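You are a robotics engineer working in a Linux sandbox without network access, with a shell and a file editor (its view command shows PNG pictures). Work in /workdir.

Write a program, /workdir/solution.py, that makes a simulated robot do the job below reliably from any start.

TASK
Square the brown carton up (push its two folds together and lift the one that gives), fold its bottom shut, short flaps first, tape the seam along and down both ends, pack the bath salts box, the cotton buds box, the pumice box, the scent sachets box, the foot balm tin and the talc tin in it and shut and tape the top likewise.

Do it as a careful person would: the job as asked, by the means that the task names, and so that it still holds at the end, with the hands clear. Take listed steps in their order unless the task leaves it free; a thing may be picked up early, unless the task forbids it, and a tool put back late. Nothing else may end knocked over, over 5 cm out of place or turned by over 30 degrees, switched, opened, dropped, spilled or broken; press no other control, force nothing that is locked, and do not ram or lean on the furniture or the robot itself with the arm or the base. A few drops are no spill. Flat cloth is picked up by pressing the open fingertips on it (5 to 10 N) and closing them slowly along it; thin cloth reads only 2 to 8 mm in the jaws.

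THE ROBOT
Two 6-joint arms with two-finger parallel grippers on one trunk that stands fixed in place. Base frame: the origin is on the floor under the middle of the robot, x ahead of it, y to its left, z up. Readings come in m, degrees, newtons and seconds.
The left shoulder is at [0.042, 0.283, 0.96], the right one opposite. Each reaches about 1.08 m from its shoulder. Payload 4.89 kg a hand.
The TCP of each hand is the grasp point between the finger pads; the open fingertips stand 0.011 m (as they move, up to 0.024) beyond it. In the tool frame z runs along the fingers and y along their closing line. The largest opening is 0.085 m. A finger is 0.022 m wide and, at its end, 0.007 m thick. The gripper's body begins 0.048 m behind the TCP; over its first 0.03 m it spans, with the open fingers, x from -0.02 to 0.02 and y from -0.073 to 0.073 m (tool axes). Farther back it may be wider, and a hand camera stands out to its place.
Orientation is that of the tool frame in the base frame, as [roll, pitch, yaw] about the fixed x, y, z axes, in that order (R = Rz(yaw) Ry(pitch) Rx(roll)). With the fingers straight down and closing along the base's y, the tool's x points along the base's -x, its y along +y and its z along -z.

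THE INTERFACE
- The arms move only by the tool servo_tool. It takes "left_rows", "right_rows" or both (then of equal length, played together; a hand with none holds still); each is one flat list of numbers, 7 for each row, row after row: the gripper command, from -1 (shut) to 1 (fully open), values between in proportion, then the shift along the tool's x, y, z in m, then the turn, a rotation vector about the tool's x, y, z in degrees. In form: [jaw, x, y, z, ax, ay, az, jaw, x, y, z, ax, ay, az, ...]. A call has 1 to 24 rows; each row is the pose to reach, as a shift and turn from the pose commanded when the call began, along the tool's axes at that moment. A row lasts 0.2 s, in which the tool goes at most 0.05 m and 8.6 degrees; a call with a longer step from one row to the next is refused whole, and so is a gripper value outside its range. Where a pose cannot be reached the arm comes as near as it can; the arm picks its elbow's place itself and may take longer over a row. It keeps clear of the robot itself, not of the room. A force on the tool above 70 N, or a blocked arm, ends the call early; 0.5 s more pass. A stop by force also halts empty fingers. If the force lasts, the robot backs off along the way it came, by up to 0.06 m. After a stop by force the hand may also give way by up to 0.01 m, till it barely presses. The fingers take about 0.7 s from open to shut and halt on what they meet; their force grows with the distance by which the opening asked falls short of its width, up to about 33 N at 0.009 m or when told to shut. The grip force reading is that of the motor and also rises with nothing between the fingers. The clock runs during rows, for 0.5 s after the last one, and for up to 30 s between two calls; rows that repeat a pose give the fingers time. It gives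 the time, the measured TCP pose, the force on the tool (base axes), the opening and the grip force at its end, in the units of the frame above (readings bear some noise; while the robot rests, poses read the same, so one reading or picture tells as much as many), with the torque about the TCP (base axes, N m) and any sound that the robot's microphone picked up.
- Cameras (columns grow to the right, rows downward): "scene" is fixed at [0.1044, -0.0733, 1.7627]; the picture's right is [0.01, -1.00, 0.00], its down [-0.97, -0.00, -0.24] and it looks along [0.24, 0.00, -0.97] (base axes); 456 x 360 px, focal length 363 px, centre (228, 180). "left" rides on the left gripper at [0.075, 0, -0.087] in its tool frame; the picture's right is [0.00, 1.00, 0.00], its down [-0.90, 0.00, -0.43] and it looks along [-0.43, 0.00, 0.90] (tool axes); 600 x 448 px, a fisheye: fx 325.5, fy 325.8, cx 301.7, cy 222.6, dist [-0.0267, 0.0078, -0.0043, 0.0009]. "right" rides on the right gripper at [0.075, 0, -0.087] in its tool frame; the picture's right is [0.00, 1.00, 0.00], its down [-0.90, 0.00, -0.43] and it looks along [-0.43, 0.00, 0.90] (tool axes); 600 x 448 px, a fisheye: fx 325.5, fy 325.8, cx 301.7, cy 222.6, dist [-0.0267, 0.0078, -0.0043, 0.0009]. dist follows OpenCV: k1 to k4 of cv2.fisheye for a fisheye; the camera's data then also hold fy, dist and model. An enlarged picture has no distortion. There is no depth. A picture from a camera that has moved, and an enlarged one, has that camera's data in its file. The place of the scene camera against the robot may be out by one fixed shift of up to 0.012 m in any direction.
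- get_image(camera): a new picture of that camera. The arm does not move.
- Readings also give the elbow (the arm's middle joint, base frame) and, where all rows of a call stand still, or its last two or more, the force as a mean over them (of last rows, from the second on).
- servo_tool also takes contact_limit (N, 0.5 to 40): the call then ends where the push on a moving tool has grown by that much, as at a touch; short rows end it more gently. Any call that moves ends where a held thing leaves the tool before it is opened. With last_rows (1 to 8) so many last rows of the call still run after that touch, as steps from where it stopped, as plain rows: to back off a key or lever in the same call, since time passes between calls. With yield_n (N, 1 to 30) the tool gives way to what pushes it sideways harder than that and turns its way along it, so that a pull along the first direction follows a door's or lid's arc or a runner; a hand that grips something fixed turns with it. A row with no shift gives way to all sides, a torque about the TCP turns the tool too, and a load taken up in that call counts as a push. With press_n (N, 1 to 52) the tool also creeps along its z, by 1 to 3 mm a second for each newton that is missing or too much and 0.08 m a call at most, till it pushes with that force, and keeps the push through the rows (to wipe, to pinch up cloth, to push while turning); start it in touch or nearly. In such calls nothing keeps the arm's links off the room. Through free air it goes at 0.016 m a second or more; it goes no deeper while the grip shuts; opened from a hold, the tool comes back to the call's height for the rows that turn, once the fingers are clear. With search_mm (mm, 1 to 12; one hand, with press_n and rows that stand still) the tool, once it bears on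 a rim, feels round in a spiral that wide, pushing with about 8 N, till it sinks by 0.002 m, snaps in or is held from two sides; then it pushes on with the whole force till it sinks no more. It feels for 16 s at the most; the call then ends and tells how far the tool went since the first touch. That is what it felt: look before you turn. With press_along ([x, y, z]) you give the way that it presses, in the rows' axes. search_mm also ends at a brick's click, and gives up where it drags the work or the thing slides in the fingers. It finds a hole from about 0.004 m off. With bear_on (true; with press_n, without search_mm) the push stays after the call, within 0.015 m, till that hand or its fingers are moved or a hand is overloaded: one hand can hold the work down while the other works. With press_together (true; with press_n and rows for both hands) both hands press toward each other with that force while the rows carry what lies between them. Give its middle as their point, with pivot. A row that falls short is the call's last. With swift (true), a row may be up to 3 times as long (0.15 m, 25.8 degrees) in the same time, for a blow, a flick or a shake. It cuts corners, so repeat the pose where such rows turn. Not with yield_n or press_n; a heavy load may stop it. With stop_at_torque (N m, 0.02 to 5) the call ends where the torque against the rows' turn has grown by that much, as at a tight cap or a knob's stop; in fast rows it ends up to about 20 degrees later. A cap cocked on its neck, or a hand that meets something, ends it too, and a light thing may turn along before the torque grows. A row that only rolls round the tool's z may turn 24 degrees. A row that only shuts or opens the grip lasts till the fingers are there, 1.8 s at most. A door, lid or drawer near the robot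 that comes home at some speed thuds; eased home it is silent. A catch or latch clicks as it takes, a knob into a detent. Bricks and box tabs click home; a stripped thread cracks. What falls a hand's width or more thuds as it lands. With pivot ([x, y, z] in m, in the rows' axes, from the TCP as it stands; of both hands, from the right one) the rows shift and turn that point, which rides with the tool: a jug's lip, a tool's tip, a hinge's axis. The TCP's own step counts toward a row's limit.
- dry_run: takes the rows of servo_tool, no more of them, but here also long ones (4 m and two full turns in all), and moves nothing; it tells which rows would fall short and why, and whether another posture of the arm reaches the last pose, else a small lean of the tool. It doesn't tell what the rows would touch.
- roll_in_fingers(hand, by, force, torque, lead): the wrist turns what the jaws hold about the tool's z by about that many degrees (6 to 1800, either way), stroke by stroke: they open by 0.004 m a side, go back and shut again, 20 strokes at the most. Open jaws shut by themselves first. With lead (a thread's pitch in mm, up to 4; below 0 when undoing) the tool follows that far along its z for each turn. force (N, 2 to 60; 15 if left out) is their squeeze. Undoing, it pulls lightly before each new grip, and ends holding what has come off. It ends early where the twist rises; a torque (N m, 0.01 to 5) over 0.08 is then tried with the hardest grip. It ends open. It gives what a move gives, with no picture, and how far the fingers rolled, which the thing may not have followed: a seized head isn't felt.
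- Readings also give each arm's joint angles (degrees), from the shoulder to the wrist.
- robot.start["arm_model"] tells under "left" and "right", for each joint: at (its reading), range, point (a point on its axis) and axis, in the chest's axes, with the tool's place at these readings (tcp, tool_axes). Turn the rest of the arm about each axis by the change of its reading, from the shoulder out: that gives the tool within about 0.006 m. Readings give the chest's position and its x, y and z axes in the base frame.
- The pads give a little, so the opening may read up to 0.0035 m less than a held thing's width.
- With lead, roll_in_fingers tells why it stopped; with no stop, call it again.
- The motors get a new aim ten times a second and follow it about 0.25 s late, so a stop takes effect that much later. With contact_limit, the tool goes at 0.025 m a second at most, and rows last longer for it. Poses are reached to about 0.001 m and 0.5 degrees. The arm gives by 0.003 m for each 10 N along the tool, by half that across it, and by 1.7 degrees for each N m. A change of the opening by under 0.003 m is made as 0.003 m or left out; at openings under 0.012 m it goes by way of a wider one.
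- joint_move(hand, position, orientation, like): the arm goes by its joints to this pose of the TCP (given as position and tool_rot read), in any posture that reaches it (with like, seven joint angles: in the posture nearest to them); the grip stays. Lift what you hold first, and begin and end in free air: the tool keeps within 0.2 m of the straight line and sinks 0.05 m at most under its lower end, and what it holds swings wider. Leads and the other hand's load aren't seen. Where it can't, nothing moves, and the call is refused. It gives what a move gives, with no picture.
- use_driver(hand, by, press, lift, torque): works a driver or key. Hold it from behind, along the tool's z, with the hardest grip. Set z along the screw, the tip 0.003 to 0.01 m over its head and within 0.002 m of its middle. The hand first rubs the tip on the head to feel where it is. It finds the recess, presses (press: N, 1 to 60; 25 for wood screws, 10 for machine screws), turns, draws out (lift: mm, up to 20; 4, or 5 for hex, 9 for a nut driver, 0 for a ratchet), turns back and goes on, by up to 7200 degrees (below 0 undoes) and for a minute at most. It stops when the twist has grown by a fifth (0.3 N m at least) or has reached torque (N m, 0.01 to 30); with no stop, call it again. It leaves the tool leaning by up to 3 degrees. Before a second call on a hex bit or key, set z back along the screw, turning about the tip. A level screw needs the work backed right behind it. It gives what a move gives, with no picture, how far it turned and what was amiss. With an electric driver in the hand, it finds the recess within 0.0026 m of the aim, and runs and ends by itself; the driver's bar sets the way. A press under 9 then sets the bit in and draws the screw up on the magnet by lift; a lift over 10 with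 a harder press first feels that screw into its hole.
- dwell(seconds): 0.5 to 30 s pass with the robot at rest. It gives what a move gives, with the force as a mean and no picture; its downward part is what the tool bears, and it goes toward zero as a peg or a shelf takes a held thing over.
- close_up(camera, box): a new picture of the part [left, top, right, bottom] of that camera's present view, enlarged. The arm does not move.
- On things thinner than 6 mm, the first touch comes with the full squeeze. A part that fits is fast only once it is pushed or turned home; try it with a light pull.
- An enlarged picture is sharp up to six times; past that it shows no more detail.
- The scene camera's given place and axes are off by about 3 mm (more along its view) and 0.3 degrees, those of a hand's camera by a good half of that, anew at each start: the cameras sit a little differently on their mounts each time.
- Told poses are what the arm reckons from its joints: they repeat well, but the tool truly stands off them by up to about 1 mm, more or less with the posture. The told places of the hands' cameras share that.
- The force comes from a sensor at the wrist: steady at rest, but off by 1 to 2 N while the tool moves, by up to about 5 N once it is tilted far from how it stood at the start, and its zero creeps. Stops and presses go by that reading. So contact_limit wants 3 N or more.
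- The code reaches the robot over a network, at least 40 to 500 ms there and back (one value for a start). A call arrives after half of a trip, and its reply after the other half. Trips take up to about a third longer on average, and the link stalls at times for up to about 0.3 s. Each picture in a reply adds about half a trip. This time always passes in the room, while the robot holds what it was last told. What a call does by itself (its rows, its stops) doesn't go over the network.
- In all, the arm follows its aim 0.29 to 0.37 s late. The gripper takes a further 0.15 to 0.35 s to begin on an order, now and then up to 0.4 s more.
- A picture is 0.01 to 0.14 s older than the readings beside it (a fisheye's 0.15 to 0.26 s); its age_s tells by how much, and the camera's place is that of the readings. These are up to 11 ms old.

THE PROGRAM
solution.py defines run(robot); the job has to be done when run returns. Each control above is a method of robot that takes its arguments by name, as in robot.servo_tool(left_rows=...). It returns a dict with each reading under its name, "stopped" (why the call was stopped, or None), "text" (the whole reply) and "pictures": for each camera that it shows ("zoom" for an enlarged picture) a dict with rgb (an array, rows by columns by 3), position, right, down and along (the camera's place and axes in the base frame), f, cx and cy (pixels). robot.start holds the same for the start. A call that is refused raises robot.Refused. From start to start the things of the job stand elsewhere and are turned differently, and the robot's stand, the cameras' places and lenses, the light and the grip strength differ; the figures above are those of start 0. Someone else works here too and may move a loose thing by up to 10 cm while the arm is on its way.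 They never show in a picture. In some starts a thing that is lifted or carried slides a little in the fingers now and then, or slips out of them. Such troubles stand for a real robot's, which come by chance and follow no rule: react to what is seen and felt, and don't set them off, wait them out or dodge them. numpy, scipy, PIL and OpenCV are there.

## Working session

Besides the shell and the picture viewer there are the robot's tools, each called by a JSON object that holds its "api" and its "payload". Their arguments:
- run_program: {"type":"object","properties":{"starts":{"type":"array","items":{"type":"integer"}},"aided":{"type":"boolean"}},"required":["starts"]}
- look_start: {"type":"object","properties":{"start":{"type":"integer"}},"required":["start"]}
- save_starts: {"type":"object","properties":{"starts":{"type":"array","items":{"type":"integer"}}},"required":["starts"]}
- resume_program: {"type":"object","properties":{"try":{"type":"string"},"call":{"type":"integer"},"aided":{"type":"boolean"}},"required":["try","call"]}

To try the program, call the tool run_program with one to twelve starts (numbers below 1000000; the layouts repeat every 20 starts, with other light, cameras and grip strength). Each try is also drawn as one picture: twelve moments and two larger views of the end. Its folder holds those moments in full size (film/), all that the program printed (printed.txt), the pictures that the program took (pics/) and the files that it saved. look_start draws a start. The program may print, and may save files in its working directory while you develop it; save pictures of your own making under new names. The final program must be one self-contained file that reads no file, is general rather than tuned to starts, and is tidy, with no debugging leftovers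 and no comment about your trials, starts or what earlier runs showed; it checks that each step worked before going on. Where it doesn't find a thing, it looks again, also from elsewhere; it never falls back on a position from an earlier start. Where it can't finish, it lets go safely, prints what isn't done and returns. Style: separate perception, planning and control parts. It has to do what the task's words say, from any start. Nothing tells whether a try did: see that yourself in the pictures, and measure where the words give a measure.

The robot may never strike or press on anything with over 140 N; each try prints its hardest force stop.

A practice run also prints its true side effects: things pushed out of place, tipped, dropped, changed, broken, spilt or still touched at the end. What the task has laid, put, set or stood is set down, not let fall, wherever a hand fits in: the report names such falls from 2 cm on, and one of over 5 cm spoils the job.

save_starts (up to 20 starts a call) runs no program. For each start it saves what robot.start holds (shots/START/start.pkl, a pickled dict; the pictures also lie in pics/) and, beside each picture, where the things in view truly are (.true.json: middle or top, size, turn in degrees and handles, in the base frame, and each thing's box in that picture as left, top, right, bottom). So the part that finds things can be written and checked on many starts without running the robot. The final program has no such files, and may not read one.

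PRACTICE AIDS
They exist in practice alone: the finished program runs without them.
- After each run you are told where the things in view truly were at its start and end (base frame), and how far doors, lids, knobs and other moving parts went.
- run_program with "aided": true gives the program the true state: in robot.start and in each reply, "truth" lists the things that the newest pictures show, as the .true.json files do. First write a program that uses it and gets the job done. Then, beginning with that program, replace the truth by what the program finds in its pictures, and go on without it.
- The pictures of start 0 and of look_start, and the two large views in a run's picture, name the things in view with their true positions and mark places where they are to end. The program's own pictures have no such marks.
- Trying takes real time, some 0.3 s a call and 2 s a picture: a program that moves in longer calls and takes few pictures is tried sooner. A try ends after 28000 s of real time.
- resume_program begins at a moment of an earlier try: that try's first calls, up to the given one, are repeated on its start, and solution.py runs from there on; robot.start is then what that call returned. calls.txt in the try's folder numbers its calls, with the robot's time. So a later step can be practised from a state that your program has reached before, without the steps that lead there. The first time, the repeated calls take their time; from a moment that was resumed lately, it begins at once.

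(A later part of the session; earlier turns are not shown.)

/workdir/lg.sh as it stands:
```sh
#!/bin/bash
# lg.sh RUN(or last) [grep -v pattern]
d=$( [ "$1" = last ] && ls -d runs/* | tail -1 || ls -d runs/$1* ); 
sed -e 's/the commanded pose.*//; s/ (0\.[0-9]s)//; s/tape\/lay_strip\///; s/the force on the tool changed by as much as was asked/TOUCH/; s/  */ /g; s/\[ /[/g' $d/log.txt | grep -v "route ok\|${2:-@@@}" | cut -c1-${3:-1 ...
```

```bash
cd /workdir; head -14 tmp/top.txt; ./lg.sh 042_start5 "@@@" 170 | sed -n '/STEP 5/,$p' | grep -v "put_gun_back\|take_gun\|search\|back_off" | head -70; echo; ./lg.sh 042_start3 "@@@" 170 | head -60
```

```text
  PID USER      PR  NI    VIRT    RES    SHR S  %CPU  %MEM     TIME+ COMMAND
 7797 agent     39  19  455232 149796  45528 R 100.0   3.7   0:53.32 python3.13
    1 root      10 -10   65924  13728  10140 S   0.0   0.3   0:54.51 process_a+
    2 root      20   0       0      0      0 S   0.0   0.0   0:00.00 kthreadd
    3 root      20   0       0      0      0 S   0.0   0.0   0:00.00 pool_work+
    4 root       0 -20       0      0      0 I   0.0   0.0   0:00.00 kworker/R+
  PID USER      PR  NI    VIRT    RES    SHR S  %CPU  %MEM     TIME+ COMMAND
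 7797 agent     39  19  455232 149796  45528 R  99.1   3.7   1:52.94 python3.13
    1 root      10 -10   68264  15536  10140 S   0.0   0.4   0:54.75 process_a+
    2 root      20   0       0      0      0 S   0.0   0.0   0:00.00 kthreadd
    3 root      20   0       0      0      0 S   0.0   0.0   0:00.00 pool_work+
    4 root       0 -20       0      0      0 I   0.0   0.0   0:00.00 kworker/R+
  PID USER      PR  NI    VIRT    RES    SHR S  %CPU  %MEM     TIME+ COMMAND
 7797 agent     39  19  430956 125520  45528 R  95.8   3.1   2:52.91 python3.13
86 205 === STEP 5
90 216 near sup 0.70 tape gun [458.4 514.3] -2.8 err [0.4 -1.7] -0.8
90 216 plan_carry [452.8 152.1] -120 roll -180 [[0, 38, 1, 1], [0, 38, 1, 1]] (2.5s)
94 224 find_carton sup 0.71 merit 3.51 [417.5 230.4] yaw -90.0 skew 0.0 roll -180 [0 0] [85 44] moved [1.1 -2.7] | c[418.5 232.5 874. ] dir 90.3 c[418. 232.5 874. ] dir 1
95 226 tape/make_way/carry l z884 e1.1 F[-0.8 1.3 0.3] T[-0.6 -1.2 -0.1] o55.2 g0 r z883 e0.3 F[0.5 0.6 1.5] T[-1.8 1. 0.1] o55.2 g0
96 229 tape/make_way/carry l z883 e2.3 F[-0.9 10.6 -0.2] T[0. -0.5 -0.2] o55.7 g0 r z883 e2.1 F[0.3 -8.8 1.9] T[-2.1 0.7 0.3] o55.7 g1
97 230 tape/make_way/carry l z884 e3.5 F[-1. 13.5 -0.3] T[0.7 -0.7 -0.3] o55.7 g1 r z882 e3.1 F[0. -12.9 2.6] T[-1.9 0.3 0.1] o55.7 g1
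98 233 tape/make_way/carry l z890 e3.5 F[5.8 14. -0.6] T[-0.4 0.1 0.6] o55.7 g1 r z888 e3.4 F[-5.6 -10.8 0.8] T[-3.8 1.3 -0.5] o55.7 g1
99 234 tape/make_way/carry l z885 e4.2 F[5.3 12.1 -0.1] T[0.2 0.4 0. ] o55.7 g1 r z883 e2.9 F[-5.1 -9.3 1.5] T[-3.4 0.7 -0.8] o55.7 g2
100 236 tape/make_way/carry l z884 e1.0 F[-0.8 1.6 0. ] T[-1. -0.9 0.9] o55.2 g0 r z883 e1.0 F[0.8 0.9 1.4] T[-1.9 1.8 -0.2] o55.2 g0
101 238 tape/make_way/carry l z933 e1.0 F[-0.2 1.6 0. ] T[-0.9 -0.2 0.3] o55.2 g0 r z933 e0.4 F[0.3 0.7 0.8] T[-1.3 0.9 -0.4] o55.2 g0
104 240 find_carton sup 0.78 merit 3.46 [455.2 154.5] yaw -121.1 skew 0.0 roll -180 [0 0] [85 44] moved [2.4 2.4] | c[455. 151.5 874. ] dir 59.4 c[455. 151. 874.] dir 149
104 240 find_carton sup 0.13 merit -1.18 [430.8 186.6] yaw -81.7 skew 0.0 roll -180 [0 0] [85 44] moved [14.5 -46.4] | c[455. 151.5 874. ] dir 59.4 c[455. 151. 874.] dir 
107 248 near sup 0.78 tape gun [458.7 512.8] -3.1 err [0.7 -3.2] -1.1
112 254 MSG 3.33 times; it has an f, cx and cy of its own
112 254 roller_gauge [0. 0. 0.] true du -0.9 dw 0.0
120 274 find_carton sup 0.79 merit 2.47 [452. 149.7] yaw -120.6 skew 0.0 roll -180 [0 0] [85 44] moved [-3.3 -4.8] | c[455. 151.5 874. ] dir 59.4 c[455. 151. 874.] dir 14
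121 279 hold_down r z947 e6.3 F[1.5 2.5 12. ] T[-0.8 0.2 -0.5] o82.8 g5
124 282 MSG 3.32 times; it has an f, cx and cy of its own
124 282 roller_gauge [2.3 0. 18. ] true du 0.7 dw 10.2
124 282 SETBACK <run_path>.Setback: the gun has slid too far in the fingers ['tape', 'lay_strip', 'gun_as_held']
132 308 MSG stopped in row 4 (left hand): TOUCH; 
137 316 find_carton sup 0.73 merit 2.99 [454.1 151.2] yaw -120.4 skew 0.0 roll -180 [0 0] [85 44] moved [-1.2 -3.3] | c[455. 150.5 874. ] dir 59.4 c[455. 150. 874.] dir 1
141 324 near sup 0.59 tape gun [460.2 513.4] -2.3 err [0.2 -1.6] 0.7
145 333 near sup 0.68 tape gun [459.7 514.6] -3.2 err [-0.3 -0.4] -0.2
147 338 near sup 0.84 tape gun [460.7 511.4] -3.2 err [0.7 -3.6] -0.2
152 344 MSG 3.33 times; it has an f, cx and cy of its own
152 344 roller_gauge [0. 0. 0.] true du -0.6 dw -0.1
160 366 find_carton sup 0.74 merit 2.64 [455. 149.] yaw -120.3 skew 0.0 roll -180 [0 0] [85 44] moved [1. -2.2] | c[455. 150.5 874. ] dir 59.4 c[455. 150. 874.] dir 149.4
161 370 hold_down r z948 e3.7 F[-0.5 0. 9.7] T[-0.3 -0.8 -1.7] o81.7 g3
164 373 MSG 3.32 times; it has an f, cx and cy of its own
164 373 roller_gauge [0.8 0. 14.5] true du -0.1 dw 1.2
165 376 land/go l z984 e1.2 F[-4.4 -2. -6.7] T[-3.3 -4.3 4.5] o22.1 g38
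166 378 press/go l z987 e1.5 F[-3.9 -2.5 -6.9] T[-3.8 -4.3 4.3] o22.1 g38
167 380 press/go l z988 e2.2 F[-6.6 -6.4 -6.6] T[-7.9 -2.3 4.7] o22.1 g38
168 382 press/go l z1013 e1.7 F[-5.9 -5.3 -7.2] T[-7.7 -2.1 4.2] o22.1 g38
169 384 press/go l z1013 e2.1 F[-6.7 -6.9 -6.4] T[-8.7 -2.1 4.1] o22.1 g38
170 386 press/go l z1038 e2.3 F[-5.7 -5.4 -7.4] T[-8. -1.7 3.8] o22.1 g38
171 388 press/go l z1038 e2.5 F[-7. -6.7 -7. ] T[-9.1 -1.5 3.9] o22.1 g38
172 393 go l z1096 e1.3 F[-4. -1.9 -6.7] T[-2.8 -4.4 4.1] o22.1 g38
173 394 land/go l z1094 e0.7 F[-3.9 -2.1 -6.6] T[-2.7 -4.2 4.4] o22.1 g38
174 396 press/go l z1087 e1.4 F[-4.3 -2.7 0.3] T[3. -7. 4.2] o22.1 g38
175 398 press/go l z1086 e1.5 F[-4.4 -2.7 0.2] T[3.4 -6.9 4.3] o22.1 g38
176 401 press/go l z1086 e1.6 F[-4.1 -2.8 -1.1] T[2. -7.2 4.2] o22.1 g38
179 408 hold_down r z953 e0.6 F[0.5 0.6 1.3] T[-0.8 0. 0.1] o21.2 g0
181 413 press/go l z1086 e1.5 F[-3.3 -1.6 -2. ] T[2.2 -7.5 3.3] o22.1 g38
182 414 press/go l z1086 e1.8 F[-4.6 -2.5 1.3] T[4.5 -6.9 4.4] o22.1 g38
183 417 press/go l z1092 e5.8 F[-10.2 -10.3 5.9] T[-3.2 -3.9 3. ] o22.1 g38
184 419 press/go l z1093 e3.4 F[-9.2 -8.1 1. ] T[-5.7 -3.2 3.2] o22.1 g38
185 420 MSG stopped in row 3 (left hand): TOUCH; 
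185 420 press/go l z1098 e0.0 F[-5.5 -3.4 -3.2] T[-2.9 -3.7 3.2] o22.3 g38
185 420 SETBACK <run_path>.Setback: the roller catches ['tape', 'lay_strip', 'press', 'go']
186 423 MSG heard: snap
192 442 MSG stopped in row 5 (left hand): TOUCH; 
197 450 find_carton sup 0.71 merit 2.57 [457.2 154.3] yaw -120.3 skew 0.0 roll -180 [0 0] [90 90] moved [3.1 3.1] | c[458.5 153.5 874. ] dir 59.7 c[458. 154. 874.] dir 14
197 450 find_carton sup 0.68 merit 2.56 [457.1 154.4] yaw -120.3 skew 0.0 roll -180 [0 0] [85 44] moved [3.1 3.2] | c[458.5 153.5 874. ] dir 59.7 c[458. 154. 874.] dir 14
200 454 tape_seen [0.18, 1.0, 0.0]
203 458 tape_seen [0.27, 1.0, 0.0]
207 466 near sup 0.74 tape gun [464.2 509.1] -2.7 err [2.2 -3.9] 0.3
209 472 near sup 0.71 tape gun [461.7 509.8] -3.4 err [-0.3 -3.2] -0.4
214 478 MSG 3.33 times; it has an f, cx and cy of its own
214 478 roller_gauge [0. 0. 0.] true du 0.2 dw 0.1
221 496 find_carton sup 0.75 merit 2.55 [463.9 144.9] yaw -122.5 skew 0.0 roll -180 [0 0] [90 90] moved [6.8 -9.4] | c[464. 146. 874.] dir 57.0 c[464. 145.5 874. ] dir 14
222 500 hold_down r z948 e3.9 F[0.2 0.4 9.1] T[0.5 -0.1 -1.7] o81.2 g3
225 503 MSG 3.32 times; it has an f, cx and cy of its own
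225 503 roller_gauge [-5.4 0. 29.3] true du -0.1 dw -0.4
225 503 SETBACK <run_path>.Setback: the gun has slid too far in the fingers ['tape', 'lay_strip', 'gun_as_held']
226 506 MSG left hand out of reach, approached as far as the arm can: row 7 (row 7: the arm would meet the other arm; short by 0.014 m and 0.0 degrees)
227 508 MSG right hand out of reach, approached as far as the arm can: row 3 (row 3: the arm would meet the other arm; short by 0.011 m and 0.0 degrees)
227 508 === STEP 6

0 0 === STEP 0
1 1 survey/survey l z1120 e0.9 F[0.3 0.5 -0.3] T[-0.8 0.4 0.2] o85.0 g0 r z1120 e0.3 F[-0.4 -0.2 -0.4] T[0.4 -0.5 0. ] o85.0 g0
10 15 search sup 0.74 flat carton [450.1 250.6] 77.8
10 15 search sup 0.50 tape gun [458. 520.6] -1.5 err [1. -1.4] 0.5
14 25 near sup 0.73 tape gun [456.9 518.9] -1.8 err [-0.1 -3.1] 0.2
14 25 search sup 0.74 tape gun [456.9 518.9] -1.8 err [-0.1 -3.1] 0.2
14 25 search sup 0.95 bath salts box [450.7 -197.1] 78.6 err [1.7 -0.1] 0.6
14 25 search sup 0.92 cotton buds box [560.1 -62.2] 87.6 err [0.1 0.8] -2.4
14 25 search sup 0.77 pumice box [364.6 -116.7] 129.6 err [0.6 -1.7] -1.4
14 25 search sup 0.45 scent sachets box [451.2 6.1] 132.5 err [4.2 10.1] -88.5
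18 34 near sup 0.37 scent sachets box [447.1 -3.7] 109.8 err [0.1 0.3] 68.8
18 34 search sup 0.65 scent sachets box [331.1 547.8] 164.0 err [-115.9 551.8] -57.0
18 34 search sup 0.61 foot balm tin [356.8 -213. ] 4.4 err [0.8 -0. ] 19.4
18 34 search sup 0.55 talc tin [341.5 -31.7] -1.0 err [1.5 -0.7] 24.0
22 40 near sup 0.71 talc tin [339.9 -30.8] 4.3 err [-0.1 0.2] 29.3
22 40 search sup 0.73 talc tin [340. -30.8] 6.9 err [-0. 0.2] 31.9
22 40 === STEP 1
25 43 near sup 0.72 flat carton [449.3 251.4] 78.1
25 43 search sup 0.79 flat carton [449.3 251.4] 78.1
27 50 square/drag l z786 e0.3 F[-0.5 0.1 0.7] T[-0.2 -0.7 0.3] o51.2 g0
28 51 MSG stopped in row 5 (left hand): TOUCH; 
28 51 square/drag l z781 e0.0 F[0.7 0.2 1.3] T[-0.5 0.8 0.2] o51.2 g1
30 57 square/drag l z781 e1.0 F[0.4 3.9 7.8] T[-0.5 1.3 -0.1] o51.6 g1
31 59 square/drag/back_off l z819 e2.9 F[-0.1 0.6 -0.6] T[-0.7 -0.1 0. ] o56.4 g0
35 66 near sup 0.74 flat carton [448.6 211.7] -101.4
35 66 search sup 0.75 flat carton [448.5 211.7] 78.7
39 78 near sup 0.91 flat carton [451.6 213.6] -102.1
40 79 square l z785 e0.6 F[-0.3 0.2 0.1] T[-0.4 -0.4 0.2] o51.2 g0 r z795 e10.3 F[5.5 -4. 22.2] T[-3.1 -7.8 0.4] o53.6 g8
41 80 MSG stopped in row 3 (right hand): TOUCH; 
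41 80 square l z782 e0.0 F[0.9 0.5 -0.6] T[-0.6 1.2 0.2] o51.2 g0 r z793 e0.0 F[-0.9 0.4 1.3] T[-0.1 -0.7 0. ] o52.8 g0
41 80 SETBACK <run_path>.Setback: something is in the way beside the carton ['square']
42 83 get_clear/get_clear/back_off l z882 e0.9 F[0.1 0.4 -0.3] T[-0.4 0.1 0.2] o56.4 g0
43 86 get_clear/get_clear/back_off r z893 e1.3 F[-0.4 -0.5 -0.3] T[0.7 -0.6 0. ] o56.4 g0
46 88 near sup 0.79 flat carton [450.7 214.2] -102.1
46 88 search sup 0.81 flat carton [450.7 214.3] 77.9
48 92 near sup 0.91 flat carton [451.3 215.4] -102.3
49 93 square l z785 e0.8 F[0.1 0.4 0.8] T[-0.6 0.4 0.2] o51.2 g0 r z795 e10.7 F[5.5 -5.4 23.2] T[-2.4 -8.3 -0.2] o53.6 g9
50 94 MSG stopped in row 3 (right hand): TOUCH; 
50 94 square l z783 e0.0 F[0.5 0.4 -0.3] T[-0.5 0.6 0. ] o51.2 g0 r z793 e0.0 F[-0.5 0.7 0. ] T[-0.7 -0.6 0.1] o52.4 g0
50 94 SETBACK <run_path>.Setback: something is in the way beside the carton ['square']
51 97 get_clear/get_clear/back_off l z884 e1.3 F[0.3 0.2 0.1] T[-0.2 0.4 0.1] o56.4 g0
52 99 get_clear/get_clear/back_off r z894 e1.3 F[-0.2 0.2 -0.7] T[0. -0.3 -0.1] o56.4 g0
55 101 near sup 0.81 flat carton [450.7 214.4] -102.1
55 101 search sup 0.81 flat carton [450.6 214.3] 78.0
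57 105 near sup 0.88 flat carton [451.2 215.4] -102.3
58 106 square l z785 e0.5 F[0. 0.4 0.5] T[-0.2 0.2 0.3] o51.2 g0 r z794 e9.0 F[4.1 -1.6 20.3] T[-2.4 -4.1 -0.2] o53.6 g7
59 107 MSG stopped in row 3 (right hand): TOUCH; 
59 107 square l z783 e0.0 F[0.2 0.3 0.2] T[-0.4 0.3 0.3] o51.2 g0 r z794 e0.0 F[-4.5 -0.7 18.9] T[-2.4 -2.5 -0.7] o44.5 g6
59 107 SETBACK <run_path>.Setback: something is in the way beside the carton ['square']
60 108 MSG stopped in row 1 (right hand): the held thing left the tool; 
61 111 get_clear/get_clear/back_off l z883 e0.7 F[0. 0.4 0.3] T[-0.4 -0.1 0. ] o56.4 g0
62 113 get_clear/get_clear/back_off r z893 e0.5 F[-0.3 -0.3 -0.3] T[0.4 -0.3 0.2] o55.6 g0
62 113 === STEP 2
```

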